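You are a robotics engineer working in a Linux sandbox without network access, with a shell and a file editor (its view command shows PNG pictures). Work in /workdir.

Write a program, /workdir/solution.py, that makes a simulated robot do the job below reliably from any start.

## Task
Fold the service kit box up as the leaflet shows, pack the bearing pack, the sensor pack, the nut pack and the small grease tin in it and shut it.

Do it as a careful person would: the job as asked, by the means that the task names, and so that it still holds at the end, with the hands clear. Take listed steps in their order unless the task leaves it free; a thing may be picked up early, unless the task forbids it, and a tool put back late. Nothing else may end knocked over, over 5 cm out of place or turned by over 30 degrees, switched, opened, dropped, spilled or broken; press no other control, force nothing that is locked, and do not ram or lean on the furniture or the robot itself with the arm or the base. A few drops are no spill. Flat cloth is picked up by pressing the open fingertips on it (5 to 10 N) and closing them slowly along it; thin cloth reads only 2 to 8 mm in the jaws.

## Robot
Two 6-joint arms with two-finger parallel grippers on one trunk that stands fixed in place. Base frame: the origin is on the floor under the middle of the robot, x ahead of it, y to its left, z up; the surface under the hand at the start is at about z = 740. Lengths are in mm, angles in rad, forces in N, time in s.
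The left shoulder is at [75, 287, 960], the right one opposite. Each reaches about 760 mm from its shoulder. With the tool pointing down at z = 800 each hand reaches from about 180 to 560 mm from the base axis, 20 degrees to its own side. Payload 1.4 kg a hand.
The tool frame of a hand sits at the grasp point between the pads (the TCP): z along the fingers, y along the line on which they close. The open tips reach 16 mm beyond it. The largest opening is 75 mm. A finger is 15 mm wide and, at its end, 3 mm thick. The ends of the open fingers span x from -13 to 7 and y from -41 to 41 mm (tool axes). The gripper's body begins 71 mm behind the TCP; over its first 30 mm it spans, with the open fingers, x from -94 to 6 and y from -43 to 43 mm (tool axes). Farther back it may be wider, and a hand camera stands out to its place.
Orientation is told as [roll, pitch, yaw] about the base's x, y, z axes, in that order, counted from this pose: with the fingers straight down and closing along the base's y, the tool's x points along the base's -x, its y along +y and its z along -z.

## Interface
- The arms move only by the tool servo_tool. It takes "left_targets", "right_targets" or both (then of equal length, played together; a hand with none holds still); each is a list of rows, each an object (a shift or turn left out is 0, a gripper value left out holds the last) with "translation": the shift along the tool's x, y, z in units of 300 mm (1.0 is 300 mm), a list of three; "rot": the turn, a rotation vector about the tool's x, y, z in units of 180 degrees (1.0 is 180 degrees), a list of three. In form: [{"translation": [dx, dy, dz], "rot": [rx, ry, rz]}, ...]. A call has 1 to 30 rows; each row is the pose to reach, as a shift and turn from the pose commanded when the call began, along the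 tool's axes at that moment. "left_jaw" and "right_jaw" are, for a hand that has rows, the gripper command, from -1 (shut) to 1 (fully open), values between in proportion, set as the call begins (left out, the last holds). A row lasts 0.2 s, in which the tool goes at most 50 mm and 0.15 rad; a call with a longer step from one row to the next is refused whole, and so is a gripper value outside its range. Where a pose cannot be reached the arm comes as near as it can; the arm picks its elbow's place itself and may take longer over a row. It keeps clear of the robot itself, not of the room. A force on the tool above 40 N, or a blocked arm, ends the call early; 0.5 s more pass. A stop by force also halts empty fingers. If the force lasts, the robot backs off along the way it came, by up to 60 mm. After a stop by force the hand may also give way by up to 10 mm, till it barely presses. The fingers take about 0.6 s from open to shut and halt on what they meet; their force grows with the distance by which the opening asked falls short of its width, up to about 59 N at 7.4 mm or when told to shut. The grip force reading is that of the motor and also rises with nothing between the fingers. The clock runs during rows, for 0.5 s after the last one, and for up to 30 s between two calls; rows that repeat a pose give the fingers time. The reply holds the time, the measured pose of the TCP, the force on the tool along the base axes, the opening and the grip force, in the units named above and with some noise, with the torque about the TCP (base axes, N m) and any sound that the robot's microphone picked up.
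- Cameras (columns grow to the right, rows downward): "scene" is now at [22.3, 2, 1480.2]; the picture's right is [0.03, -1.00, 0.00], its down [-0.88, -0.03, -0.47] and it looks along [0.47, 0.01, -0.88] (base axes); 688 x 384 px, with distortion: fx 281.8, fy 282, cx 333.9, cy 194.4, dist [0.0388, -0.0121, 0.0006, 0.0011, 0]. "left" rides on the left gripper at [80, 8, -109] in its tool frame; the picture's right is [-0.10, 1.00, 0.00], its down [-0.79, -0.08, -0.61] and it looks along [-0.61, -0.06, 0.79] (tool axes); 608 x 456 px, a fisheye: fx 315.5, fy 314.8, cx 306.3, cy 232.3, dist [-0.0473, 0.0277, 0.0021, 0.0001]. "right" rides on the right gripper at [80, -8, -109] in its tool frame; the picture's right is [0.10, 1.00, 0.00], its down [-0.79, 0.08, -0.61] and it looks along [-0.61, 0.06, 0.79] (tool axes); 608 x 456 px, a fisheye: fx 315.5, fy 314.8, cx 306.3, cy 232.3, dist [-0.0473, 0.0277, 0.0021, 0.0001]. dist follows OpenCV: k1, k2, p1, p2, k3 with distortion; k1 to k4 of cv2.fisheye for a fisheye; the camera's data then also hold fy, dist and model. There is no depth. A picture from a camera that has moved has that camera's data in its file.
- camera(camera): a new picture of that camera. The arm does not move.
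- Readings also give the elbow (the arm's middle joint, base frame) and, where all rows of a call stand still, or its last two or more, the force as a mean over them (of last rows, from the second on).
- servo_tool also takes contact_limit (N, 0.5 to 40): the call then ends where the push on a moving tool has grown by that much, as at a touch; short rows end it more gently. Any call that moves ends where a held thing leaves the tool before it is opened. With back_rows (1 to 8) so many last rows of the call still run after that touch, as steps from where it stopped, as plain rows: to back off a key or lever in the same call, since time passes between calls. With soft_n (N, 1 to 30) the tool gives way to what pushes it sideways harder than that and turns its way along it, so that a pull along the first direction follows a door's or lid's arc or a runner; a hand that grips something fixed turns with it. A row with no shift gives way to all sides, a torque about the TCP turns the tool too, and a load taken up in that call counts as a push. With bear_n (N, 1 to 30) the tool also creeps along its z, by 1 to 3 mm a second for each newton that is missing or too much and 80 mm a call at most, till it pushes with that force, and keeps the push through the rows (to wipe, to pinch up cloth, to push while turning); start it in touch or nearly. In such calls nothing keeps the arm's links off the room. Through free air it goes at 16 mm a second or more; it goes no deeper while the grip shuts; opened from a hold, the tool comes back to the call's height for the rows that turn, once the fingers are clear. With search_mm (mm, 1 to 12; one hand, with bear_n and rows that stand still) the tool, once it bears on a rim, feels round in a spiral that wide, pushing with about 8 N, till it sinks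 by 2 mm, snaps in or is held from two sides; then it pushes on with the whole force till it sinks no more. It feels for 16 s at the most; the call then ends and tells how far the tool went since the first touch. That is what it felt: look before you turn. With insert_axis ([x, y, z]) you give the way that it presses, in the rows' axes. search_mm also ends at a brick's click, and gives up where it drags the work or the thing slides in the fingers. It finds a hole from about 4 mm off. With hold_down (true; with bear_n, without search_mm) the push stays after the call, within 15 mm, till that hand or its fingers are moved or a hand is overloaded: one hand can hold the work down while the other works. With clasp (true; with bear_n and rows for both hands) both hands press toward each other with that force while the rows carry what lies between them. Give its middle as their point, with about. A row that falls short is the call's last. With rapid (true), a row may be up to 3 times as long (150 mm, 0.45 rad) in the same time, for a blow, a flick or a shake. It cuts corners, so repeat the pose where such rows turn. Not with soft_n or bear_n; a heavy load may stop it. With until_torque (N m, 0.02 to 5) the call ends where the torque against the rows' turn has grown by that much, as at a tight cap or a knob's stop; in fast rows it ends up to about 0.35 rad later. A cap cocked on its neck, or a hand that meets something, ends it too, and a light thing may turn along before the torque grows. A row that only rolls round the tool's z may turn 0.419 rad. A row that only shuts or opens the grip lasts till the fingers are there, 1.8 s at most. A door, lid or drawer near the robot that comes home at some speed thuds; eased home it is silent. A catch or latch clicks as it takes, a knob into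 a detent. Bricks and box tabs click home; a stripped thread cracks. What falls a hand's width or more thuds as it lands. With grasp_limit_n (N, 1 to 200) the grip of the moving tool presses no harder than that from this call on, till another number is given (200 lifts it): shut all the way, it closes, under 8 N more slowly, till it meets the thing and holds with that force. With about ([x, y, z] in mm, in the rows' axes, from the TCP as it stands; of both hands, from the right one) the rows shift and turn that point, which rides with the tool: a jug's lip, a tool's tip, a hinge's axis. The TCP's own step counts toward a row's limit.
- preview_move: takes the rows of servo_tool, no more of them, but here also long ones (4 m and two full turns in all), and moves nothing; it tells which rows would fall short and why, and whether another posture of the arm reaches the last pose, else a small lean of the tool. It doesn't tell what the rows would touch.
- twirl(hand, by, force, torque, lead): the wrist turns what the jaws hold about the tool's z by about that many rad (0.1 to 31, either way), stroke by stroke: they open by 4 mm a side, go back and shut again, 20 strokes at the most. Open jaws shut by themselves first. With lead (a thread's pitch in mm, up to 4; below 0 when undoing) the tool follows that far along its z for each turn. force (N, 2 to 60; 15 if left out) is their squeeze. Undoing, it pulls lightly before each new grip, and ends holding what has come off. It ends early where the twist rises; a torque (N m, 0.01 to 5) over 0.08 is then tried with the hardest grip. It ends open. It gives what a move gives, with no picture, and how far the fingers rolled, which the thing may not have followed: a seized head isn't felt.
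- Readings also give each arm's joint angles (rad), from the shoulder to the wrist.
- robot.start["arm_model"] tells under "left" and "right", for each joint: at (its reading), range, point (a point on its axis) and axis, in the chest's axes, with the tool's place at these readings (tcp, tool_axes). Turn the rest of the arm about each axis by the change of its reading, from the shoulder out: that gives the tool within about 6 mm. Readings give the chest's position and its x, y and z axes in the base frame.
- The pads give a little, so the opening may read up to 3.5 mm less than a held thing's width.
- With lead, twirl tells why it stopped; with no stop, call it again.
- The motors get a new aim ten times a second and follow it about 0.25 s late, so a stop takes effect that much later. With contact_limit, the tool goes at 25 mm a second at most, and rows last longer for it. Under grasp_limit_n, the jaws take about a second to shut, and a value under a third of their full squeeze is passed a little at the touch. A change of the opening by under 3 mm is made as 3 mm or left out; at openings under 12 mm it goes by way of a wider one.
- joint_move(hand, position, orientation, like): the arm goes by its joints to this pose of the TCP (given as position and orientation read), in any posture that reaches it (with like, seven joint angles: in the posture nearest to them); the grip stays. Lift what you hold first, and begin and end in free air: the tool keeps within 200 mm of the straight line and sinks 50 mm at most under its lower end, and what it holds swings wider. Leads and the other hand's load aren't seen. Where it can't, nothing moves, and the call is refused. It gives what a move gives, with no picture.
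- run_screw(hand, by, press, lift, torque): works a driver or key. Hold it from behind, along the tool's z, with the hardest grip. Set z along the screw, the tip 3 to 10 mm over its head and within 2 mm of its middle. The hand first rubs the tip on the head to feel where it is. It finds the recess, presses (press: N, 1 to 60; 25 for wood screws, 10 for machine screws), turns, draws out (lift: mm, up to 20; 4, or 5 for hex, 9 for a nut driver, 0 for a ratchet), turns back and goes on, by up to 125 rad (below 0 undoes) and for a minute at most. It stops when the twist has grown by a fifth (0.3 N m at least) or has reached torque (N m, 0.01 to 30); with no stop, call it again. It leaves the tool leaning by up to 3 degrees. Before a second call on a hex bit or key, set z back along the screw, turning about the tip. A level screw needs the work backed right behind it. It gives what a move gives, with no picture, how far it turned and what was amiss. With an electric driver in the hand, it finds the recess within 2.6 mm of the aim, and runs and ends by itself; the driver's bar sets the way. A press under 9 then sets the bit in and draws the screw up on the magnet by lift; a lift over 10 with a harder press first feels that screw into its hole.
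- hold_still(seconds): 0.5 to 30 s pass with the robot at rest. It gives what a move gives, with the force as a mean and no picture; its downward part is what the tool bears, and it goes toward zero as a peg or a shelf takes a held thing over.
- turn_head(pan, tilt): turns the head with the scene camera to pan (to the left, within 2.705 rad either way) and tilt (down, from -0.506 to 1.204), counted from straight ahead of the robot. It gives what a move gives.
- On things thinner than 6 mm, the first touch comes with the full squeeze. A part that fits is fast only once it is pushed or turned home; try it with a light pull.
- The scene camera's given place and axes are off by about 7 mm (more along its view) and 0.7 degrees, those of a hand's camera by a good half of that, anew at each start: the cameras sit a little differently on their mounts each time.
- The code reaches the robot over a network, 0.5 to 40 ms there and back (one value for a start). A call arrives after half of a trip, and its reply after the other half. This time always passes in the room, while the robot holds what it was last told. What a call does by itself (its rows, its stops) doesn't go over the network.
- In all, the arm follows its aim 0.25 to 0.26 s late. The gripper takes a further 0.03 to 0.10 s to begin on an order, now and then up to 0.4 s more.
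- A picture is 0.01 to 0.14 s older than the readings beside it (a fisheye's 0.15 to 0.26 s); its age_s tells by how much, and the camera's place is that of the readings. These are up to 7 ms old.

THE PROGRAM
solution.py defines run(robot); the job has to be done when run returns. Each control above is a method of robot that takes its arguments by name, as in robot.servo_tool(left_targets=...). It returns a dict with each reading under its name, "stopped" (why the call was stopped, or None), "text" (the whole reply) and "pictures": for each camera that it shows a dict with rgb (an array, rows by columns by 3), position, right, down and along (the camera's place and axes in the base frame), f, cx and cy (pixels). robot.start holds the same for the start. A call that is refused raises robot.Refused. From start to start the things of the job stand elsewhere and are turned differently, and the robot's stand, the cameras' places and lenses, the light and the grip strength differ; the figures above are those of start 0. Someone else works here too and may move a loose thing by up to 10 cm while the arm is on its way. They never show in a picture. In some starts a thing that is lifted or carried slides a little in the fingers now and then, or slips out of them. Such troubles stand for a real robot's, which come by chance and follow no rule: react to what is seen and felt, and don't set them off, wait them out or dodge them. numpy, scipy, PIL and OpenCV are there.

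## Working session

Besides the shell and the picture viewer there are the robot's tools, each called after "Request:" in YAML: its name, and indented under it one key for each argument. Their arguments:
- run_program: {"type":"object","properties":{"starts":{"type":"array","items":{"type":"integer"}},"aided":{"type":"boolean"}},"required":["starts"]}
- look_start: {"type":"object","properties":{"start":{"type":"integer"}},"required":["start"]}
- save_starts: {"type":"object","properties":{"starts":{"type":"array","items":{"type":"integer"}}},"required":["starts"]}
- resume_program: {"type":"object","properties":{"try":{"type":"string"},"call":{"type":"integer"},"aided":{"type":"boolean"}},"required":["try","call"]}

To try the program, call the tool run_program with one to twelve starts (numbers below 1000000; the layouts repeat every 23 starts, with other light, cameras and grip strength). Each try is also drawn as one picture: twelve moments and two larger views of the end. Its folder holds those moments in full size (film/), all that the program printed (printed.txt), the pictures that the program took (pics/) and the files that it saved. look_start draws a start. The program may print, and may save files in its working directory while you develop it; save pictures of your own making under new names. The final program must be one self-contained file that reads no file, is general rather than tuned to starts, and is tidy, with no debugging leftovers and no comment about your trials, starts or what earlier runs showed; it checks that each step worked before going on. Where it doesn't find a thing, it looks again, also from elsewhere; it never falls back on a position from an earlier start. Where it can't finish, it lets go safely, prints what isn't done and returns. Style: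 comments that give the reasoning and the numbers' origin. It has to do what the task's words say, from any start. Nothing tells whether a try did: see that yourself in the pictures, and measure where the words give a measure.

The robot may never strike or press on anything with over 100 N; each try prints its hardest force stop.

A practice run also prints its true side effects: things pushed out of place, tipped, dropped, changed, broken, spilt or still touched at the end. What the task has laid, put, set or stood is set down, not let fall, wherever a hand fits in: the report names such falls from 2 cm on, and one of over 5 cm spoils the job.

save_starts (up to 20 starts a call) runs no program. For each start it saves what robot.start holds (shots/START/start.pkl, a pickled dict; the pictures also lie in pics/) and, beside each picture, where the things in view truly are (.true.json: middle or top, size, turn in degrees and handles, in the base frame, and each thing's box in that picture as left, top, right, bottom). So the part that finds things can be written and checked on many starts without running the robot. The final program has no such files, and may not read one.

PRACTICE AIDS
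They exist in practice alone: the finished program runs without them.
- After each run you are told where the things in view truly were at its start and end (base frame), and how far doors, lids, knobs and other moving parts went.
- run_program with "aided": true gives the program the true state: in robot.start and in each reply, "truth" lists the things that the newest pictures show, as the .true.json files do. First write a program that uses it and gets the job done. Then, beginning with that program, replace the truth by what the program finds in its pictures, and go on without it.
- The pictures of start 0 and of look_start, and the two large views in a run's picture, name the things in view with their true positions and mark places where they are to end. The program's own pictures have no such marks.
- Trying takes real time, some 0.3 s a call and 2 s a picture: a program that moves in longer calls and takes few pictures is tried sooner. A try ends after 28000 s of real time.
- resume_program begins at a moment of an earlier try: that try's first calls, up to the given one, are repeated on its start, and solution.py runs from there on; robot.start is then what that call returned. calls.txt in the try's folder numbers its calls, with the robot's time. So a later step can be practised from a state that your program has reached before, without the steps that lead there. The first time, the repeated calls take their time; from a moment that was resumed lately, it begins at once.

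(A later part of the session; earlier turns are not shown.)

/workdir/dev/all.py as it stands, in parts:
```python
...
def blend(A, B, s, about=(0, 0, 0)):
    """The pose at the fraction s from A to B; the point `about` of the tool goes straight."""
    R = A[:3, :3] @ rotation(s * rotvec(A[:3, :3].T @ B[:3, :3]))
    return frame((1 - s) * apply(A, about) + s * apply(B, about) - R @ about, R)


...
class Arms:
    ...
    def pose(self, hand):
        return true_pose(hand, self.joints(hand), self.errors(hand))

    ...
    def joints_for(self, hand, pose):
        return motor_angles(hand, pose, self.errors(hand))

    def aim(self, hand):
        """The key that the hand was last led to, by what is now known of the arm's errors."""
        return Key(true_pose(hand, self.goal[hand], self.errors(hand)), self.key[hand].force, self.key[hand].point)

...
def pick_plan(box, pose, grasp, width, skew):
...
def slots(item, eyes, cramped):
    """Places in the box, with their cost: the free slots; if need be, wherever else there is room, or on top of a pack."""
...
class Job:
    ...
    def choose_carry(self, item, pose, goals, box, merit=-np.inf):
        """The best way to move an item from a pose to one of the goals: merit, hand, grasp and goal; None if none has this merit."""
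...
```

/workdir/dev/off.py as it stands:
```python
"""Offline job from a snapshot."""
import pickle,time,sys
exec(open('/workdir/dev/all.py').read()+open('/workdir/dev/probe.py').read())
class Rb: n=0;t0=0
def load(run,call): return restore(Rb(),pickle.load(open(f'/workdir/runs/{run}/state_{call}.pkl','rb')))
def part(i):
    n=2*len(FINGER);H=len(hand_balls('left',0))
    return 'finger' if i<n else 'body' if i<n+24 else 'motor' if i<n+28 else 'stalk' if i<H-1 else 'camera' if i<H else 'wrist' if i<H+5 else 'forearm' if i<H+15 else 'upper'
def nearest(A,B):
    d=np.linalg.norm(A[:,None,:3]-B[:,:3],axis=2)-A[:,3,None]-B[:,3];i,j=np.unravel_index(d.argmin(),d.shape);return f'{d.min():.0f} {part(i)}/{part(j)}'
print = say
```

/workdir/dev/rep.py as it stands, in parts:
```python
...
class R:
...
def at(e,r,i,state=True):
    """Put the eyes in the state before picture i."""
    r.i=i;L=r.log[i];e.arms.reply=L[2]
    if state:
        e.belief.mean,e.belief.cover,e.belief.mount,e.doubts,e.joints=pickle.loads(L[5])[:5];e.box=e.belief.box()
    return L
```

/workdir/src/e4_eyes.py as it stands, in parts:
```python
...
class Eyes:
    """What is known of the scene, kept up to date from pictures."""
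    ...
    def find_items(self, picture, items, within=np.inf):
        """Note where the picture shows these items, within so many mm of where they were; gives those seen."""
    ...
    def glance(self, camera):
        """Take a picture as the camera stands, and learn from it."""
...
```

```bash
cd /workdir && grep -n -A14 "call 699" runs/112_start85/log.txt | cut -c1-260 | head -50; sed -n 695,712p runs/112_start85/calls.txt | cut -c1-300; cat dev/probe.py; cat dev/why.py
```

```text
136:-- carry call 699 1508s real 2124s box [402.1  47.  -10.4]
137:== carry bearing pack: right z [ 0.  -0.3 -1. ] [ 582.  -161.1] -> [369.9  87.5 743. ] call 699
138-bearing pack: a pose is out of the right arm's reach
139--- carry call 704 1517s real 2133s box [402.1  46.8 -10.3]
140-== carry bearing pack: right z [ 0.  -0.3 -1. ] [ 583.3 -159.8] -> [369.8  87.3 743. ] call 704
141-bearing pack: a pose is out of the right arm's reach
142--- carry call 709 1522s real 2140s box [402.1  47.  -10.3]
143-== carry bearing pack: right z [ 0.   0.3 -1. ] [ 583.8 -159.3] -> [369.8  87.4 743. ] call 709
144-bearing pack: a pose is out of the right arm's reach
145--- carry call 714 1528s real 2146s box [402.1  47.1 -10.2]
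146-== carry bearing pack: right z [ 0.  -0.3 -1. ] [ 583.8 -159.3] -> [369.8  87.5 743. ] call 714
147-bearing pack: a pose is out of the right arm's reach
148--- carry call 719 1534s real 2152s box [402.2  46.8 -10.3]
149-== carry bearing pack: right z [ 0.  -0.3 -1. ] [ 583.3 -160.9] -> [369.9  87.2 743. ] call 719
150-bearing pack: a pose is out of the right arm's reach
151--- carry call 724 1540s real 2158s box [402.2  46.9 -10.3]
695 1504.5 s servo_tool
696 1506.0 s servo_tool
697 1508.0 s servo_tool
698 1508.0 s camera
699 1508.3 s camera
700 1513.7 s servo_tool
701 1513.8 s camera
702 1514.8 s servo_tool
703 1516.7 s servo_tool
704 1516.7 s camera
705 1519.5 s servo_tool
706 1519.6 s camera
707 1520.6 s servo_tool
708 1522.5 s servo_tool
709 1522.6 s camera
710 1525.4 s servo_tool
711 1525.4 s camera
712 1526.4 s servo_tool


import pickle, time
np.set_printoptions(precision=1, suppress=True, linewidth=190)
NAMES = {"left side": "side-", "right side": "side+", "left front ear": "front ear-", "right front ear": "front ear+", "left back ear": "back ear-",
         "right back ear": "back ear+", "front wall": "front", "wall top": "top", "inner wall": "inner", "back wall": "back", "lid": "lid", "lid flap": "flap",
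         "left lid wing": "wing-", "right lid wing": "wing+"}
SHORT = {n: "".join(w[0] for w in n.rstrip("+-").split()) + n[len(n.rstrip("+-")):] for n in CREASES}
SHORT["flap"] = "fl"; VERBOSE = []; LOG = []; TRUTH = {}; FRESH = {}


say = print
def print(*a):
    with open("log.txt", "a") as f: say(*a, file=f)


class Spy:
    """Passes calls on, keeps the truth of aided runs and logs pictures."""
    def __init__(self, robot):
        self.robot, self.start, self.Refused, self.n, self.last = robot, robot.start, robot.Refused, 0, robot.start
        self.keep(robot.start)
        pickle.dump(dict(robot.start), open("start.pkl", "wb")); self.t0 = time.time()
    def keep(self, r):
        for t in r.get("truth", []): TRUTH[NAMES.get(t["name"].replace("service kit box ", ""), t["name"])] = t
        FRESH.clear(); FRESH.update({NAMES.get(t["name"].replace("service kit box ", ""), t["name"]): t for t in r.get("truth", [])})
        if "left_position" in r: self.last = r
    def __getattr__(self, name):
        def call(**k):
            r = getattr(self.robot, name)(**k); self.n += 1; self.keep(r); return r
        return call


def true_box():
    t = TRUTH.get("service kit box")
    return t and np.array([*t["centre"][:2], t["yaw"]])


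_picture = Eyes.picture
def picture(self, camera):
    before = pickle.dumps((self.belief.mean, self.belief.cover, self.belief.mount, self.doubts, self.joints, len(self.pictures)))
    p = _picture(self, camera); self.count = getattr(self, "count", 0) + 1
    data = dict(p.data, rgb=cv2.imencode(".png", p.data["rgb"])[1])
    with open("log.pkl", "ab") as f: pickle.dump((camera, data, {k: v for k, v in self.arms.reply.items() if k != "pictures"}, dict(TRUTH), set(FRESH), before), f)
    return p
Eyes.picture = picture
_glance = Eyes.glance
def glance(self, camera):
    doubts = list(self.doubts); T0 = inverse(self.box.base) @ self.arms.pose(camera) if camera in HANDS else None
    p = _glance(self, camera); f = self.last[1]; m = self.belief.mean[PLACE]; t = true_box()
    o = f"  #{self.count} {camera[0]} {self.arms.reply['time_s']:.0f}s {f.sum()}/{len(f)}{' LOST' * self.lost}"
    if T0 is not None: o += f" d{(inverse(self.box.base) @ self.arms.pose(camera) - T0)[:3, 3]}"
    if t is not None: o += f" e[{m[0] - t[0]:.0f} {m[1] - t[1]:.0f} {(np.degrees(m[2] / 200) - t[2] + 180) % 360 - 180:.0f}]"
    o += "".join(f" {SHORT[n]}={self.box.angles[n]:.0f}{'?' * (n in self.doubts)}" + (f"({FRESH[n]['now']:.0f})" if n in FRESH else "") for n in CREASES
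                 if n in doubts or n in self.doubts or (n in FRESH and abs(FRESH[n]["now"] - self.box.angles[n]) > 6))
    LOG.append(o)
    if self.lost or re.search(r"=", o): print(o)
    return p
Eyes.glance = glance
def note(self, tag, hand=None):
    o = f"{tag} {self.arms.reply['time_s']:.0f}s call {self.robot.n} " + " ".join(f"{SHORT[n]}={FRESH[n]['now']:.0f}" for n in CREASES if n in FRESH and abs(FRESH[n]["now"] - self.box.angles[n]) > 4)
    if hand:
        B = inverse(self.box.base);k = self.arms.key[hand];r = self.arms.reply
        o += f" | {hand[0]} {apply(B @ self.arms.pose(hand), k.point)} want {apply(B @ k.pose, k.point)} F {turn(B, r[hand + '_contact_force'])} w {r[hand + '_opening']} {r[hand + '_gripper_force']}"
    print(o)
Eyes.note = note


def snapshot(job):
    e, a = job.eyes, job.arms
    state = dict(belief=(e.belief.mean, e.belief.cover, e.belief.mount), maps=(e.to_leaflet.astype(np.float16), e.from_edge.astype(np.float16)), tc=e.table_colours, joints=e.joints,
                 items={n: (i.pose, i.packed) for n, i in e.items.items()}, arms=(a.command, a.goal, a.play, a.trim, a.jaw, a.clicks, {k: v for k, v in a.reply.items() if k != "pictures"}),
                 grip=job.space.grip, locked=job.locked, seated=job.seated, n=job.robot.n, truth=dict(TRUTH))
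    with open(f"state_{job.robot.n}.pkl", "wb") as f: pickle.dump(state, f)


def restore(robot, state):
    job = Job.__new__(Job); e = job.eyes = Eyes.__new__(Eyes); a = job.arms = e.arms = Arms.__new__(Arms)
    job.robot = e.robot = a.robot = robot; e.belief = Belief(); e.belief.mean, e.belief.cover, e.belief.mount = state["belief"]; e.box = e.belief.box()
    e.to_leaflet, e.from_edge = (m.astype(np.float32) for m in state["maps"]); e.table_colours, e.joints = {k: v if isinstance(v, list) else [v] for k, v in state["tc"].items()}, state["joints"]
    e.items = {name: Item(name) for name in ITEMS}; e.doubts, e.lost, e.pictures = {}, False, []; e.fixed = set(); e.untouched = e.box.angles
    if state['locked']: e.expect(LOCKED)
    if state.get('seated'): e.expect({'top': (90, 0), 'inner': (90, 0)})
    for n, i in e.items.items(): i.pose, i.packed = state["items"][n]
    a.command, a.goal, a.play, a.trim, a.jaw, a.clicks, a.reply = state["arms"]; a.errors, a.carrying = e.errors, False
    a.key = {h: Key(a.pose(h)) for h in HANDS}
    job.space = Space(a, e); job.space.grip = state["grip"]; job.surveyed, job.locked, job.attempts = True, state["locked"], Counter(); robot.n = state["n"]; job.seated = state.get("seated", state["locked"]); TRUTH.update(state["truth"])
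    return job


def wrap(name):
    plain = getattr(Job, name)
    def method(self, *a):
        snapshot(self)
        if name == "advance" and any(STOP_AT and re.search(STOP_AT, str(w)) for w in a[0]): raise Defeat("stop here")
        print(f"-- {name} call {self.robot.n} {self.arms.reply['time_s']:.0f}s real {time.time() - self.robot.t0:.0f}s box {self.eyes.belief.mean[PLACE] * (1, 1, 0.2865)}")
        return plain(self, *a)
    setattr(Job, name, method)
wrap("advance"); wrap("carry"); wrap("rake")
STATE = None; STOP_AT = None


def run(robot):
    import base64, zlib, traceback
    robot = Spy(robot)
    job = restore(robot, pickle.loads(zlib.decompress(base64.b64decode(STATE)))) if STATE else Job(robot)
    try:
        job.run(); say("DONE")
    except Exception as x:
        say("FAILED", repr(x), "" if isinstance(x, Defeat) else traceback.format_exc()[-900:])
    open("glances.txt", "w").write("\n".join(LOG))
    say(f"end call {robot.n} {job.arms.reply['time_s']:.0f}s real {time.time() - robot.t0:.0f}s cpu {time.process_time():.0f}s")
from off import *
def why(j,hand,steps,other=None):
    s=j.space;worst=(99,);wc=(99,)
    for i,st in enumerate(steps):
        q,aim,room=s.postures(hand,st.key)
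        r=[np.minimum(q-Q_LOW,Q_HIGH-q),np.minimum(aim-Q_LOW,Q_HIGH-aim)+.04,.5-abs(aim-q)]
        k=np.unravel_index(np.argmin(r),(3,6))
        if 100*room-4<worst[0]: worst=(100*room-4,i,'qag'[k[0]]+str(k[1]+1))
        if room<0: continue
        c=s.clearance(hand,q,st.key.pose,st.opening,st.box,st.touching,other);ca=self_clearance(arm_balls(hand,aim,st.opening),other);cs=self_clearance(arm_balls(hand,q,st.opening),other)
        og=j.eyes.other_gaps(arm_balls(hand,q,st.opening,st.key.pose))
        if min(c,ca)<wc[0]: wc=(min(c,ca),i,'aim' if ca<c else 'self' if cs==c else 'other '+part(og.argmin()) if og.min()-8<=c+0.1 else 'box')
    return f'reach {worst[0]:.0f}@{worst[1:]} clear {wc[0]:.0f}@{wc[1:]}'
def show(j,w,box=None,hands=HANDS,n=8):
    box=box or j.eyes.box
    for hand in hands:
        for c,a in sorted(w.options(j.eyes,box),key=lambda o:o[0])[:n]:
            print(hand[0],f'{c:.0f}',[round(float(x)) if np.isscalar(x) and not isinstance(x,str) else x if isinstance(x,str) else x[:,2].round(1).tolist() for x in a],why(j,hand,w.plan(box,*a)))
if __name__=='__main__':
    j=load(sys.argv[1],int(sys.argv[2]))
    print(j.eyes.belief.mean[PLACE]*(1,1,.2865),{n:(None if i.pose is None else i.pose[:2,3].round()) for n,i in j.eyes.items.items()})
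    show(j,eval(sys.argv[3]),None,sys.argv[4].split(','),int(sys.argv[5]))
```

```bash
cd /workdir && cat src/a_geom.py
```

```text
import re
import time
from collections import Counter, defaultdict
from contextlib import contextmanager, suppress
from functools import partial
from itertools import product

import cv2
import numpy as np
from scipy.spatial.transform import Rotation

HANDS = ("left", "right")
OTHER = {"left": "right", "right": "left"}
TABLE = 740.0                      # height of the table top, from the task
UP = np.array([0.0, 0.0, 1.0])


class Trouble(Exception):
    """A step did not work; it may be tried again."""


class Defeat(Exception):
    """The job cannot be finished."""


# ---------------------------------------------------------------- frames
# Poses are 4 x 4 matrices; lengths are in mm, and angles in the job's steps are in degrees.

def unit(v):
    v = np.asarray(v, float)
    return v / np.linalg.norm(v)


def rotation(vector):
    return cv2.Rodrigues(np.asarray(vector, float))[0]


def rotvec(R):
    return Rotation.from_matrix(R).as_rotvec()


def rx(a):
    c, s = np.cos(a), np.sin(a)
    return np.array([[1, 0, 0], [0, c, -s], [0, s, c]])


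def ry(a):
    c, s = np.cos(a), np.sin(a)
    return np.array([[c, 0, s], [0, 1, 0], [-s, 0, c]])


def rz(a):
    c, s = np.cos(a), np.sin(a)
    return np.array([[c, -s, 0], [s, c, 0], [0, 0, 1]])


def sin(degrees):
    return np.sin(np.radians(degrees))


def cos(degrees):
    return np.cos(np.radians(degrees))


def frame(p=(0, 0, 0), R=None):
    T = np.eye(4)
    T[:3, 3] = p
    if R is not None:
        T[:3, :3] = R
    return T


def inverse(T):
    return frame(-T[:3, :3].T @ T[:3, 3], T[:3, :3].T)


def apply(T, points):
    return np.asarray(points, float) @ T[:3, :3].T + T[:3, 3]


def turn(T, vectors):
    return np.asarray(vectors, float) @ T[:3, :3].T


def separation(A, B):
    """Distance (mm) and angle (rad) between two poses."""
    trace = np.sum(A[:3, :3] * B[:3, :3])
    return np.linalg.norm(A[:3, 3] - B[:3, 3]), np.arccos(np.clip((trace - 1) / 2, -1, 1))


def blend(A, B, s, about=(0, 0, 0)):
    """The pose at the fraction s from A to B; the point `about` of the tool goes straight."""
    R = A[:3, :3] @ rotation(s * rotvec(A[:3, :3].T @ B[:3, :3]))
    return frame((1 - s) * apply(A, about) + s * apply(B, about) - R @ about, R)


def axes(z, x):
    """The rotation whose z is given and whose x is as near to the given one as can be."""
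    z = unit(z)
    x = unit(np.asarray(x, float) - z * np.dot(x, z))
    return np.stack([x, np.cross(z, x), z], 1)


def raised(T, height):
    return frame((0, 0, height)) @ T


def on_table(x, y, yaw):
    return frame((x, y, TABLE), rz(yaw))


# ---------------------------------------------------------------- the arms
# Link lengths and joint ranges are those of robot.start["arm_model"], without its locked third joint.

DOWN = np.diag([-1.0, 1.0, -1.0])
SIGN = {"left": -1.0, "right": 1.0}
Q_LOW = np.array([-2.583, -1.536, 0.5, -1.536, 0.035, -2.059])       # the elbow is kept from stretching
Q_HIGH = np.array([3.019, 2.059, 3.054, 1.536, 3.107, 2.059])
TOOL = np.array([[0.0, 0, 1], [0, 1, 0], [-1, 0, 0]])
TIP = 16.0                         # the fingertips reach this far beyond the TCP


def shoulder(hand):
    return np.array([60, -300 * SIGN[hand], 960.0])


def links(hand, q):
    s = SIGN[hand]
    T1 = frame(shoulder(hand), rz(s * q[0]))
    T2 = T1 @ frame((20, 0, 0), ry(q[1]))
    T3 = T2 @ frame((0, 0, 264), ry(q[2] - np.pi / 2))
    T4 = T3 @ frame((245, 0, 60), ry(q[3]))
    T5 = T4 @ frame((73.9, 0, 0), rz(-s * (q[4] - np.pi / 2)))
    T6 = T5 @ frame((0, 0, 0), rx(s * q[5]))
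    return T1, T2, T3, T4, T5, T6, T6 @ frame((166.4, 0, -44), TOOL)


def forward(hand, q):
    return links(hand, q)[-1]


def joint_room(q):
    return min((q - Q_LOW).min(), (Q_HIGH - q).min())


def solve(hand, T):
    """Joint angles for a tool pose, and the room left to the nearest limit (below 0: out of reach)."""
    s = SIGN[hand]
    R = T[:3, :3]
    w = T[:3, 3] - 166.4 * R[:, 2] - 44 * R[:, 0] - shoulder(hand)
    pan = np.arctan2(w[1], w[0])
    M = rz(-pan) @ R @ TOOL.T
    swing = np.arcsin(np.clip(M[1, 0], -1, 1))
    pitch = np.arctan2(-M[2, 0], M[0, 0])
    roll = np.arctan2(-M[1, 2], M[1, 1])
    r, z = np.hypot(w[0], w[1]) - 20 - 73.9 * np.cos(pitch), w[2] + 73.9 * np.sin(pitch)
    forearm, span = np.hypot(245, 60), np.hypot(r, z)
    bend = np.arccos(np.clip((span ** 2 - 264 ** 2 - forearm ** 2) / (2 * 264 * forearm), -1, 1))
    lift = np.arctan2(r, z) - np.arctan2(forearm * np.sin(bend), 264 + forearm * np.cos(bend))
    elbow = bend + np.arctan2(60, 245)
    wrist = (pitch - lift - elbow + 1.5 * np.pi) % (2 * np.pi) - np.pi
    q = np.array([s * pan, lift, elbow, wrist, np.pi / 2 - s * swing, s * roll])
    return q, joint_room(q) - max(span - 264 - forearm, 0) / 100


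def joint_axes(hand, L):
    s = SIGN[hand]
    return np.array([s * L[0][:3, 2], L[1][:3, 1], L[2][:3, 1], L[3][:3, 1], -s * L[4][:3, 2], s * L[5][:3, 0]])


def joint_torques(hand, q, force, point):
    """Torques (N m) with which the joints exert this force at a point of the tool."""
    L = links(hand, q)
    arms = apply(L[6], point) - np.array([T[:3, 3] for T in L[:6]])
    return np.cross(joint_axes(hand, L), arms) @ force / 1000


def gravity_torques(hand, q):
    """Rough torques of the arm's own weight; only their pattern matters, their scale is fitted."""
    L = links(hand, q)
    A = joint_axes(hand, L)
    torques, moment, total = np.zeros(6), np.zeros(3), 0.0
    for j, centre, mass in ((5, (70, 0, 0), 0.9), (4, (0, 0, 0), 0.0), (3, (40, 0, 0), 0.5),
                            (2, (120, 0, 50), 1.0), (1, (0, 0, 130), 1.2)):
        moment = moment + mass * apply(L[j], centre)
        total += mass
        lever = moment - total * L[j][:3, 3]
        torques[j] = 9.81e-3 * (A[j, 1] * lever[0] - A[j, 0] * lever[1])
    return torques


def nudge(x):
    """A small motion: mm, and turns as mm at a lever of 200 mm."""
    return frame(x[:3], rotation(np.asarray(x[3:6]) / 200))


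def bending(hand, q, errors):
    """What the joints truly add to the motors' angles: offsets, and sag under the arm's weight."""
    return (errors[:6] + gravity_torques(hand, q) * errors[6:12]) / 100


def misplacement(hand, errors):
    S = frame(shoulder(hand))
    return S @ nudge(errors[12:18]) @ inverse(S)


def true_pose(hand, q, errors):
    """Where the tool is when the motors read q."""
    return misplacement(hand, errors) @ forward(hand, q + bending(hand, q, errors)) @ nudge(errors[18:24])


def motor_angles(hand, pose, errors):
    """Motor angles that truly bring the tool to this pose, and the room to their limits."""
    bent, room = solve(hand, inverse(misplacement(hand, errors)) @ pose @ inverse(nudge(errors[18:24])))
    if room < -0.1:
        return bent, room
    q = bent - bending(hand, bent - bending(hand, bent, errors), errors)
    return q, min(room + 0.1, joint_room(q))


def read_pose(reply, hand):
    return frame(reply[hand + "_position"], Rotation.from_euler("xyz", reply[hand + "_orientation"]).as_matrix() @ DOWN)


# ---------------------------------------------------------------- the arms' bulk, as balls (x, y, z, radius)

def string(a, b, radius, count):
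    return [(*p, radius) for p in np.linspace(a, b, count)]


def finger_balls():
    """One finger with its pad at y = 0: a wedge, measured in the hand cameras' pictures."""
    balls = []
    for z, thick, back in ((14.5, 3, -6), (7, 4, -12), (0, 5.3, -18), (-8, 7, -23), (-16, 9, -29), (-28, 14.5, -37),
                           (-42, 20, -47), (-56, 25, -66)):
        r = thick / 2
        balls += string((6 - r, r, z), (back + r, r, z), r, 3 if z > 5 else 4)
    return np.array(balls)


FINGER = finger_balls()
WRIST = np.array(string((0, -12, 0), (0, 12, 0), 33, 2) + string((20, 0, 30), (74, 0, 58), 31, 3))
FOREARM = np.array(string((0, 0, 0), (50, 0, 55), 42, 3) + string((80, 0, 60), (235, 0, 60), 33, 7))
UPPER_ARM = np.array(string((0, 0, 40), (0, 0, 240), 42, 6))
_hand_balls = {}


def hand_balls(hand, opening):
    """Fingers first, then the gripper's body, its motor and the camera on its stalk."""
    key = hand, round(opening)
    if key not in _hand_balls:
        finger = FINGER + (0, key[1] / 2, 0, 0)
        half, y = max(50, key[1] / 2 + 28) - 12, -8 * SIGN[hand]
        rest = [b for x in (-82, -57, -31, -5) for b in string((x, -half, -76), (x, half, -76), 12.5, 6)]
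        rest += string((-44, 0, -105), (-44, 0, -180), 30, 4)
        rest += string((-10, y, -112), (65, y, -114), 10, 5) + [(88, y, -119, 24)]
        _hand_balls[key] = np.vstack([finger, finger * (1, -1, 1, 1), rest])
    return _hand_balls[key]


def place_balls(T, balls):
    return np.column_stack([apply(T, balls[:, :3]), balls[:, 3]])


def arm_balls(hand, q, opening, tool=None):
    L = links(hand, q)
    return np.vstack([place_balls(L[6] if tool is None else tool, hand_balls(hand, opening)),
                      place_balls(L[3], WRIST), place_balls(L[2], FOREARM), place_balls(L[1], UPPER_ARM)])


def ball_gap(A, B):
    a, b = A[:, :3], B[:, :3]
    squares = (a * a).sum(1)[:, None] + (b * b).sum(1) - 2 * a @ b.T
    return (np.sqrt(np.maximum(squares, 0)) - A[:, 3, None] - B[:, 3]).min()


def trunk_gap(balls):
    """Gap to the plate that the arms stand on: it ends at x = 168, between z = 873 and 893."""
    balls = balls[:-len(UPPER_ARM)]
    d = np.column_stack([balls[:, 0] - 168, abs(balls[:, 2] - 883) - 10])
    return (np.linalg.norm(np.maximum(d, 0), axis=1) + np.minimum(d.max(1), 0) - balls[:, 3]).min()
```

```bash
cd /workdir/dev && export OMP_NUM_THREADS=1 OPENBLAS_NUM_THREADS=1 && cat off.py && cat > _t.py <<'E'
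from why import *
for call in (699,704,709):
    j=load('112_start85',call)
    it=j.eyes.items['bearing pack']
    ch=j.choose_carry(it,it.pose,slots(it,j.eyes,False),j.eyes.box)
    m,hand,g,goal=ch
    print(call,m,hand,it.pose[:3,3])
    st=pick_plan(j.eyes.box,it.pose,*g)
    for s in st:
        q,room=j.arms.joints_for(hand,s.key.pose); print(np.round(q,2).tolist(),round(room,3))
    for a,b in zip(st,st[1:]):
        print([round(j.arms.joints_for(hand,blend(a.key.pose,b.key.pose,s))[1],3) for s in np.linspace(0,1,6)])
    k=j.arms.aim(hand); print('aim',j.arms.joints_for(hand,k.pose), np.round(j.arms.goal[hand],2).tolist())
E
python3 _t.py
```

```text
"""Offline job from a snapshot."""
import pickle,time,sys
exec(open('/workdir/dev/all.py').read()+open('/workdir/dev/probe.py').read())
class Rb: n=0;t0=0
def load(run,call): return restore(Rb(),pickle.load(open(f'/workdir/runs/{run}/state_{call}.pkl','rb')))
def part(i):
    n=2*len(FINGER);H=len(hand_balls('left',0))
    return 'finger' if i<n else 'body' if i<n+24 else 'motor' if i<n+28 else 'stalk' if i<H-1 else 'camera' if i<H else 'wrist' if i<H+5 else 'forearm' if i<H+15 else 'upper'
def nearest(A,B):
    d=np.linalg.norm(A[:,None,:3]-B[:,:3],axis=2)-A[:,3,None]-B[:,3];i,j=np.unravel_index(d.argmin(),d.shape);return f'{d.min():.0f} {part(i)}/{part(j)}'
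print = say
699 26.046097126698598 right [ 582.  -161.1  740. ]
[0.27, 1.13, 0.65, 1.05, 1.64, 0.29] 0.15
[0.27, 1.16, 0.8, 0.87, 1.64, 0.29] 0.3
[0.27, 1.19, 0.83, 0.81, 1.64, 0.29] 0.331
[0.27, 1.19, 0.83, 0.81, 1.64, 0.29] 0.331
[np.float64(0.15), np.float64(0.191), np.float64(0.226), np.float64(0.255), np.float64(0.279), np.float64(0.3)]
[np.float64(0.3), np.float64(0.307), np.float64(0.314), np.float64(0.32), np.float64(0.326), np.float64(0.331)]
[np.float64(0.331), np.float64(0.331), np.float64(0.331), np.float64(0.331), np.float64(0.331), np.float64(0.331)]
aim (array([0.7, 0.6, 1.8, 0.2, 1.4, 0.8]), np.float64(1.2437251174239865)) [0.69, 0.58, 1.79, 0.22, 1.39, 0.82]
704 23.35450636403097 right [ 583.3 -159.8  740. ]
[0.27, 1.15, 0.62, 1.06, 1.64, 0.28] 0.124
[0.27, 1.17, 0.78, 0.88, 1.64, 0.28] 0.279
[0.27, 1.2, 0.81, 0.82, 1.64, 0.29] 0.311
[0.27, 1.2, 0.81, 0.82, 1.64, 0.29] 0.311
[np.float64(0.124), np.float64(0.167), np.float64(0.203), np.float64(0.233), np.float64(0.258), np.float64(0.279)]
[np.float64(0.279), np.float64(0.287), np.float64(0.294), np.float64(0.3), np.float64(0.306), np.float64(0.311)]
[np.float64(0.311), np.float64(0.311), np.float64(0.311), np.float64(0.311), np.float64(0.311), np.float64(0.311)]
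aim (array([0.3, 0.7, 1.2, 0.9, 1.6, 0.3]), np.float64(0.6169883518456717)) [0.27, 0.7, 1.21, 0.92, 1.64, 0.28]
709 22.198818632833373 right [ 583.8 -159.3  740. ]
[0.27, 1.15, 0.61, 1.07, 1.63, 0.27] 0.112
[0.27, 1.18, 0.77, 0.88, 1.63, 0.27] 0.271
[0.27, 1.21, 0.8, 0.82, 1.63, 0.27] 0.304
[0.27, 1.21, 0.8, 0.82, 1.63, 0.27] 0.304
[np.float64(0.112), np.float64(0.156), np.float64(0.193), np.float64(0.224), np.float64(0.25), np.float64(0.271)]
[np.float64(0.271), np.float64(0.279), np.float64(0.286), np.float64(0.292), np.float64(0.298), np.float64(0.304)]
[np.float64(0.304), np.float64(0.304), np.float64(0.304), np.float64(0.304), np.float64(0.304), np.float64(0.304)]
aim (array([0.3, 0.7, 1.2, 0.9, 1.6, 0.3]), np.float64(0.6140193685292269)) [0.27, 0.71, 1.2, 0.92, 1.64, 0.28]
```

```bash
cd /workdir/dev && export OMP_NUM_THREADS=1 OPENBLAS_NUM_THREADS=1 && tail -22 ../runs/112_start85/glances.txt | cut -c1-150; echo; cat v10.py; cat ../src/e3_things.py ../src/e4_eyes.py
```

```text
  #96 r 1460s 140/143 d[0.2 0.3 0.3] e[-4 -2 -1]
  #97 l 1474s 155/160 d[2.3 1.1 1.2] e[-4 -2 -0]
  #98 r 1508s 32/32 d[ 0.3  0.  -0.1] e[-4 -2 1] b=21? fl=34?(69)
  #99 l 1508s 121/123 d[-0.7 -0.3  0.2] e[-4 -2 1] b=20 fl=64(69)
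  #100 r 1514s 0/0 d[0. 0. 0.] e[-4 -2 1]
  #101 r 1517s 46/55 d[-0.2  0.3  0.3] e[-4 -2 1]
  #102 r 1520s 0/0 d[0. 0. 0.] e[-4 -2 1]
  #103 r 1522s 47/54 d[-0.  -0.8 -0.1] e[-4 -2 1]
  #104 r 1525s 0/0 d[0. 0. 0.] e[-4 -2 1]
  #105 r 1528s 50/57 d[-0.2 -0.2 -0.1] e[-4 -2 1]
  #106 r 1531s 0/0 d[0. 0. 0.] e[-4 -2 1]
  #107 r 1534s 45/57 d[-0.6  1.2  0.2] e[-4 -2 1]
  #108 r 1537s 0/0 d[0. 0. 0.] e[-4 -2 1]
  #109 r 1540s 47/54 d[ 0.4 -0.6 -0. ] e[-4 -2 1]
  #110 r 1543s 0/0 d[0. 0. 0.] e[-4 -2 1]
  #111 r 1546s 56/57 d[0.1 0.5 0.3] e[-4 -2 1]
  #112 r 1548s 0/0 d[0. 0. 0.] e[-4 -2 1]
  #113 r 1551s 51/55 d[-0.4 -0.2  0. ] e[-4 -2 1]
  #114 r 1554s 0/0 d[0. 0. 0.] e[-4 -2 1]
  #115 r 1557s 52/53 d[-0.1  0.3  0.2] e[-4 -2 1]
  #116 r 1560s 0/0 d[0. 0. 0.] e[-4 -2 1]
  #117 r 1563s 46/54 d[-0.6  0.   0.1] e[-4 -2 1]

"""v10.py run:first-last: replay a row of glances, carrying the state on."""
from rep import *
for spec in sys.argv[1:]:
    run,ns=spec.split(':');r=R(run);e=Eyes(r);a,b=map(int,ns.split('-'))
    at(e,r,a-2);e.untouched=e.box.angles
    for n in range(a,b+1):
        L=at(e,r,n-1,n==a);d=dict(e.doubts);t=time.time()
        if e.box.angles['inner']>95: e.fixed=set(LOCKED)
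        e.glance(L[0]);print(run,n,L[0],{k:(round(e.box.angles[k]),'?'*(k in e.doubts),round(L[3][k]['now']) if k in L[3] else None) for k in {**d,**e.doubts}},e.last[1].sum(),len(e.last[1]),e.lost,f'{time.time()-t:.1f}s')


# ---------------------------------------------------------------- the other things

# Width and length, measured in pictures; then the colour channel that stands out, how far the hue may be off, and
# the least brightness and score of a find. Labels, the leaflet and the floor make white the hardest to be sure of.
ITEMS = {"bearing pack": (40, 66, 2, 0.3, 110, 0.62), "sensor pack": (36, 70, 2, 0.17, 170, 0.78),
         "nut pack": (40, 56, 0, 0.4, 110, 0.62), "small grease tin": (43, 43, 0, 0.45, 110, 0.62)}
ITEM_HEIGHT = 18.0
LEAFLET_HEIGHT = 290.0

# A map of all that the arms can reach, in cells of 4 mm.
CELL, MAP_CORNER = 4.0, np.array([100.0, -700.0])
MAP = np.stack(np.mgrid[:225, :400], -1) * CELL + MAP_CORNER


def from_above(picture, image, height=0.0):
    return sample(image, picture.project(np.dstack([MAP, np.full(MAP.shape[:2], TABLE + height)])))


def on_map(image, points):
    cells = ((np.asarray(points)[..., :2] - MAP_CORNER) / CELL).clip(0, np.array(MAP.shape[:2]) - 1.01)
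    return sample(image, cells[..., ::-1])


def footprint(box):
    cells = np.zeros(MAP.shape[:2], np.uint8)
    for name in PANELS:
        cv2.fillConvexPoly(cells, np.round((box.corners(name)[:, :2] - MAP_CORNER)[:, ::-1] / CELL).astype(np.int32), 1)
    return cells


def distance_to(cells):
    return cv2.distanceTransform(1 - cells.astype(np.uint8), cv2.DIST_L2, 5).clip(0, 250) * CELL


def patches(cells):
    """The connected parts of a mask, the largest first."""
    count, labels = cv2.connectedComponents(cells.astype(np.uint8))
    return [labels == i for i in np.argsort(-np.bincount(labels.ravel())) if i][:20]


class Item:
    def __init__(self, name):
        self.name, self.pose, self.packed = name, None, False
        self.width, self.length, self.channel, self.tolerance, self.light, self.score = ITEMS[name]
        self.round = self.width == self.length

    def rim(self, grown):
        """Points round the top's outline, grown by so many mm."""
        half = np.array([self.width, self.length]) / 2
        if self.round:
            xy = np.array([(cos(a), sin(a)) for a in range(0, 360, 15)]) * (half + grown)
        else:
            xy = np.array([p for s in (1, -1) for t in np.linspace(-0.8, 0.8, 6)
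                           for p in ((s * (half[0] + grown), t * half[1]), (t * half[0], s * (half[1] + grown)))])
        return np.column_stack([xy, np.full(len(xy), ITEM_HEIGHT)])

    def turned_like(self, other):
        """Its pose, of all that look alike the one that is turned most like another."""
        turns = range(0, 360, 2 if self.round else 180)
        return min((self.pose @ frame(R=rz(np.radians(angle))) for angle in turns), key=lambda pose: separation(pose, other)[1])

    def gaps(self, balls):
        p = apply(inverse(self.pose), balls[:, :3])
        beside = (np.linalg.norm(p[:, :2], axis=1) - self.width / 2 if self.round else
                  np.linalg.norm(np.maximum(abs(p[:, :2]) - (self.width / 2, self.length / 2), 0), axis=1))
        return np.hypot(np.maximum(beside, 0), np.maximum(p[:, 2] - ITEM_HEIGHT, 0)) - balls[:, 3]

    def find(self, picture, allowed, height):
        """Where this item may lie by a picture, in the allowed cells of the map and at this height: scores and poses."""
        own = (picture.has_hue(self.name, self.tolerance) & (picture.light > self.light - 10 * height)).astype(np.float32)
        above = from_above(picture, own, height + ITEM_HEIGHT)
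        blobs = (cv2.GaussianBlur(above, (0, 0), 3) - cv2.GaussianBlur(above, (0, 0), 9)) * allowed
        inside = self.rim(-6)
        # The label covers the middle of a pack.
        inside = inside if self.round else inside[abs(inside[:, 1]) > 16]
        channel = picture.rgb[..., self.channel].copy()
        around = np.maximum(own, 0.5 - 0.5 * picture.seen)          # behind a gripper its colour might go on

        def mean_at(image, points, rows):
            placed = np.einsum("rij,nj->rni", [rz(yaw) for yaw in rows[:, 2]], points) + (rows * (1, 1, 0) + (0, 0, TABLE + height))[:, None]
            return sample(image, picture.project(placed)).mean(1)

        def cover(rows):
            return mean_at(own, inside, rows) - mean_at(around, self.rim(6), rows) / 2 - mean_at(around, self.rim(20), rows)

        def contrast(rows):
            return cover(rows) + (mean_at(channel, self.rim(-2), rows) - mean_at(channel, self.rim(2), rows)) / 50

        found = []
        for _ in range(4):
            peak = MAP[np.unravel_index(blobs.argmax(), blobs.shape)]
            if blobs.max() > 0.1:
                found.append(best_of(cover, (*peak, 0), (24, 24, 1.44), (9, 9, 12), 2))
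            blobs[np.linalg.norm(MAP - peak, axis=2) < 40] = 0
        return [(score, raised(on_table(*best_of(contrast, place, (8, 8, 0.3), (9, 9, 9))[0]), height))
                for place, score in found if score > self.score and mean_at(picture.seen, self.rim(0), place[None])[0] > 0.7]


# ---------------------------------------------------------------- looking

# Creases that may fold instead of one before them, and the degrees which that one then lacks for each of theirs.
CHAINS = {"lid": ("back", 0.75), "inner": ("front", 0.45)}


class Eyes:
    """What is known of the scene, kept up to date from pictures."""

    def __init__(self, robot):
        self.robot, self.belief = robot, Belief()
        self.arms = Arms(robot, self.errors)
        self.items = {name: Item(name) for name in ITEMS}
        self.to_leaflet = self.from_edge = np.full(MAP.shape[:2], 1000.0)
        self.doubts, self.lost, self.pictures = {}, False, []
        self.fixed = {"wing+", "wing-", "flap"}          # creases that cannot have moved: nothing touches these before their turn
        self.table_colours, self.joints = defaultdict(list), {}
        for camera, data in robot.start["pictures"].items():
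            picture = Picture(camera, data, self.table_colours[camera])
            if camera in HANDS:
                self.belief.mount[camera] = camera_mount(picture, read_pose(robot.start, camera), self.arms.opening(camera))
                self.joints[camera] = self.arms.joints(camera)
        self.box = self.belief.box()
        self.untouched = self.box.angles

    def errors(self, hand):
        return self.belief.mean[ERRORS[hand]]

    @contextmanager
    def without(self, *items):
        """For planning: these items are no obstacles, as they are the ones to be moved."""
        poses = [item.pose for item in items]
        for item in items:
            item.pose = None
        yield
        for item, pose in zip(items, poses):
            item.pose = pose

    def other_gaps(self, balls):
        gaps = np.hypot(on_map(self.to_leaflet, balls), np.maximum(balls[:, 2] - TABLE - LEAFLET_HEIGHT, 0)) - balls[:, 3] - 8
        low = balls[:, 2] - balls[:, 3] < TABLE + ITEM_HEIGHT + 25
        for item in self.items.values() if low.any() else ():
            if item.pose is not None:
                gaps[low] = np.minimum(gaps[low], item.gaps(balls[low]))
        return gaps

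    def inside_edge(self, nearest, y, margin):
        """The least x from `nearest` on that is this far inside the table's edge."""
        return next(x for x in range(nearest, 600, 5) if on_map(self.from_edge, [(x, y)])[0] > margin or x > 590)

    def spares_leaflet(self, way):
        """Whether the box keeps off the leaflet on this way, or at least comes no nearer than it is."""
        gaps = [self.to_leaflet[footprint(box) > 0].min() for box in way]
        return min(gaps) >= min(gaps[0] - 4, 5)

    def picture(self, camera):
        picture = Picture(camera, self.robot.camera(camera=camera)["pictures"][camera], self.table_colours[camera])
        slots = ERRORS[camera]
        if camera in HANDS:
            # What the arm's model misses changes with the posture: the tool's nudge may wander as the arm moves.
            picture.joints = self.arms.joints(camera)
            self.belief.loosen(slice(slots.stop - 6, slots.stop), 0.3 + min(np.linalg.norm(picture.joints - self.joints[camera]), 1) * 0.7)
            self.joints[camera] = picture.joints
        else:
            self.belief.loosen(slots, 0.1)
        picture.pose = self.belief.camera(picture, self.belief.mean)
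        for hand in HANDS:
            picture.hide(arm_balls(hand, self.arms.joints(hand), self.arms.opening(hand), self.arms.pose(hand)))
        return picture

    def survey(self):
        """Find the flat blank, the table and the leaflet from above; False if the blank is not seen."""
        picture = self.picture("scene")
        blank = patches(from_above(picture, picture.card, CARD) > 0.5)
        if not blank:
            return False
        middle = MAP[blank[0]].mean(0)
        tries, fits = [], []
        for yaw in np.radians(np.arange(0, 360, 30)):
            place = np.append(middle - (rz(yaw) @ MIDDLE)[:2], 200 * yaw)
            shift, score = locate(self.box.but(base=on_table(*place[:2], yaw)), [picture], (30, 30, 52), (7, 7, 7))
            tries.append((score, place + shift))
        # Turned end for end the blank covers nearly the same area: its outline decides.
        for _, place in sorted(tries, key=lambda entry: -entry[0])[:4]:
            belief = self.belief.copy()
            belief.assume(PLACE, place, (8, 8, 8))
            found = belief.align(picture, {})[1]
            fits.append((found.mean() if len(found) > 60 else 0, belief))
        share, belief = max(fits, key=lambda entry: entry[0])
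        if share < 0.85:
            return False
        self.belief, picture.pose = belief, belief.camera(picture, belief.mean)
        self.box = self.belief.box()
        return self.map_table(picture)

    def map_table(self, picture):
        green = from_above(picture, picture.has_hue("table", 0.25) & (picture.light > 70)) > 0.5
        top = np.zeros(MAP.shape[:2], np.uint8)
        parts = [part for part in patches(green) if part.sum() > 500]
        if not parts:
            return False
        cv2.fillConvexPoly(top, cv2.convexHull(np.argwhere(np.any(parts, 0))[:, ::-1].astype(np.int32)), 1)
        self.from_edge = distance_to(1 - top) - distance_to(top)
        # Whatever else is large on the table is taken to stand upright on all the table that it hides.
        other = (top > 0) & ~green & (distance_to(footprint(self.box)) > 12) & (from_above(picture, picture.seen) > 0.5)
        other = cv2.morphologyEx(other.astype(np.uint8), cv2.MORPH_OPEN, cv2.getStructuringElement(cv2.MORPH_ELLIPSE, (21, 21)))
        self.to_leaflet = distance_to(other) - 10
        self.find_items(picture, self.items.values())
        return True

    def find_items(self, picture, items, within=np.inf):
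        """Note where the picture shows these items, within so many mm of where they were; gives those seen."""
        seen, base = [], inverse(self.box.base)
        inside = (abs(MAP @ base[:2, :2].T + base[:2, 3]) < (85, 68)).all(2) & (self.box.angles["front"] > 80)
        for item in items:
            way = np.zeros(MAP.shape[:2]) if item.pose is None else np.linalg.norm(MAP - item.pose[:2, 3], axis=2)
            allowed = (self.from_edge > 0) & (self.to_leaflet > 0) & (way < within)
            found = item.find(picture, allowed & ~inside, 0) + item.find(picture, allowed & inside, CARD)
            if found:
                # Bits of the leaflet or of the floor can look like the white pack: the nearer to its last place, the likelier.
                item.pose = max(found, key=lambda entry: entry[0] - on_map(way, entry[1][None, :2, 3])[0] / 300)[1]
                item.packed = on_map(inside, item.pose[None, :2, 3])[0] > 0.5
                seen.append(item)
        return seen

    def expect(self, angles, base=None):
        """The box has been touched: it may have shifted, and these creases are now at about (angle, spread).

        With a spread over 5 the angle is in doubt and has to be searched for; 0 tells that a crease is locked for good.
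        """
        self.pictures, self.untouched = [], self.box.angles
        self.belief.loosen(ANGLES, [2 * (self.box.angles[name] > 6 and name not in self.fixed) for name in CREASES])          # what lies flat stays flat
        if base is not None:
            self.belief.assume(PLACE, (*base[:2, 3], 200 * np.arctan2(base[1, 0], base[0, 0])), 7)
        self.belief.loosen(PLACE, (3, 3, 5))
        for name, (angle, spread) in angles.items():
            self.belief.assume([ANGLES.start + CREASES.index(name)], angle, np.clip(spread, 1, 4))
            self.doubts.pop(name, None)
            self.fixed.discard(name)
            if spread > 5:
                self.doubts[name] = angle, spread
            elif not spread:
                self.fixed.add(name)
        self.box = self.belief.box()

    def agrees(self, picture, belief, more_doubts=()):
        """Adopt the belief, fitted to the picture, if the outline is mostly there; None if too little of it is in view.

        A panel whose outline is missing while the rest fits has its crease put in doubt.
        """
        doubts = {**self.doubts, **dict(more_doubts)}
        for _ in range(2):
            fitted = belief.copy()
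            panels, found = fitted.align(picture, doubts)
            self.last = panels, found  # DEV
            missing = [name for i, name in enumerate(CREASES, 1)
                       if name not in self.fixed and np.sum(panels == i) >= 8 and found[panels == i].mean() < 0.3]
            if not missing or found.mean() < 0.45:
                break
            doubts.update({name: (self.box.angles[name], 15) for name in missing})
        if len(found) >= 15 and found.mean() > 0.65:
            self.belief, self.box, self.doubts = fitted, fitted.box(), doubts
            return True
        picture.pose = self.belief.camera(picture, self.belief.mean)
        return None if len(found) < 15 else False

    def glance(self, camera):
        """Take a picture as the camera stands, and learn from it."""
        picture = self.picture(camera)
        self.belief.loosen(PLACE, 0.5)
        before = self.belief.copy()
        verdict = self.agrees(picture, before)
        if verdict is False:
            moved = before.copy()
            moved.assume(PLACE, moved.mean[PLACE] + locate(self.box, [picture], (112, 112, 120), (17, 17, 9))[0], (5, 5, 8))
            # The head sees enough of the box to find it even when all its loose panels have swung elsewhere.
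            loose = {name: (angle, 20) for name, angle in self.box.angles.items() if angle > 6 and name not in self.fixed}
            for belief, doubts in [(moved, {})] + [(before, loose), (moved, loose)] * (camera == "scene" and self.lost):
                if self.agrees(picture, belief, doubts):
                    verdict, before, self.pictures = True, belief, []
                    break
        self.lost = self.lost if verdict is None else not verdict
        if verdict is not False:
            self.pictures = self.pictures[-6:] + [picture]
        if verdict is not False and self.doubts:
            clear = {name: self.read_angle(name, before) for name in CREASES if name in self.doubts}
            # A wrong angle further out could stand in for a crease's own: its doubt lasts as long as theirs.
            self.doubts = {name: doubt for name, doubt in self.doubts.items() if not all(clear.get(other, True) for other in with_children(name))}
            if verdict:
                self.agrees(picture, before)
        return picture

    def read_angle(self, name, also):
        """Try all angles of a crease on the last pictures; True if two or more of them leave only one."""
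        guess, spread = self.doubts[name]
        angles = np.arange(max(guess - 4 * spread, -40 if "ear" in name else -4), min(guess + 4 * spread, 115), 3.0)          # no crease keeps more
        first, lack = CHAINS.get(name, (name, 0))
        tries = np.array([(angle, share * (self.box.angles[name] - angle)) for share in {0, lack} for angle in angles])
        tries = tries[self.box.angles[first] + tries[:, 1] > -4 - 40 * (first == name)]

        def folds(angle, change):
            return {first: self.box.angles[first] + change, name: angle}

        # Creases further out that are in doubt too are tried as last read, as expected, and as they were before the work.
        outer = [other for other in with_children(name)[1:] if other in self.doubts]
        variants = set(zip(*((self.box.angles[other], self.doubts[other][0], self.untouched[other]) for other in outer))) or [()]
        shapes = [self.box.but({**dict(zip(outer, variant)), **folds(*row)}) for variant in variants for row in tries]
        tries = np.tile(tries, (len(variants), 1))
        cost = np.log1p((((tries - (guess, 0)) / (spread, 10)) ** 2).sum(1))
        for picture in self.pictures:
            picture.pose = self.belief.camera(picture, self.belief.mean)
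            cost += misfit(self.box, first, shapes, picture) / 0.4
        odds = np.exp(cost.min() - cost)
        near = abs(tries - tries[cost.argmin()]).max(1) < 7
        for crease, angle in folds(*odds[near] @ tries[near] / odds[near].sum()).items():
            for belief in (self.belief, also):
                belief.assume([ANGLES.start + CREASES.index(crease)], angle, 3)
        self.box = self.belief.box()
        return odds[near].sum() > 0.97 * odds.sum() and len(self.pictures) > 1
```

```bash
cd /workdir/dev && export OMP_NUM_THREADS=1 OPENBLAS_NUM_THREADS=1 && cat rep.py && cat > _t.py <<'E'
from rep import *
import off
j=off.load('112_start85',704)
r=R('112_start85');e=Eyes(r)
e.to_leaflet,e.from_edge=j.eyes.to_leaflet,j.eyes.from_edge
it=e.items['bearing pack'];it.pose=j.eyes.items['bearing pack'].pose
for n in range(100,106):
    L=at(e,r,n-1)
    p=e.glance(L[0]); s=e.find_items(p,[it],150)
    print(n,len(s),it.pose[:3,3],L[3]['bearing pack']['centre'])
E
python3 _t.py
```

```text
"""Replays logged pictures."""
from util import *
import time,sys,re
def source(names=None):
    import os
    return open('/workdir/dev/all.py').read()
VERBOSE=[]
exec(source())
def entries(run):
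    out=[]
    with open(f'/workdir/runs/{run}/log.pkl','rb') as f:
        while True:
            try: e=list(pickle.load(f))
            except EOFError: return out
            e[1]['rgb']=cv2.imdecode(e[1]['rgb'],1);out.append(e)
class R:
    def __init__(s,run): s.start=pickle.load(open(f'/workdir/runs/{run}/start.pkl','rb'));s.log=entries(run);s.i=0
    def camera(s,camera):
        e=s.log[s.i];assert e[0]==camera;return {'pictures':{camera:e[1]}}
def at(e,r,i,state=True):
    """Put the eyes in the state before picture i."""
    r.i=i;L=r.log[i];e.arms.reply=L[2]
    if state:
        e.belief.mean,e.belief.cover,e.belief.mount,e.doubts,e.joints=pickle.loads(L[5])[:5];e.box=e.belief.box()
    return L
100 1 [ 589.6 -157.3  740. ] [588.0, -159.0, 749.0]
101 1 [ 583.3 -159.8  740. ] [588.0, -159.0, 749.0]
102 1 [ 590.  -154.9  740. ] [588.0, -159.0, 749.0]
103 1 [ 583.8 -159.3  740. ] [588.0, -159.0, 749.0]
104 1 [ 591.1 -156.   740. ] [588.0, -159.0, 749.0]
105 1 [ 583.8 -159.3  740. ] [588.0, -159.0, 749.0]
```

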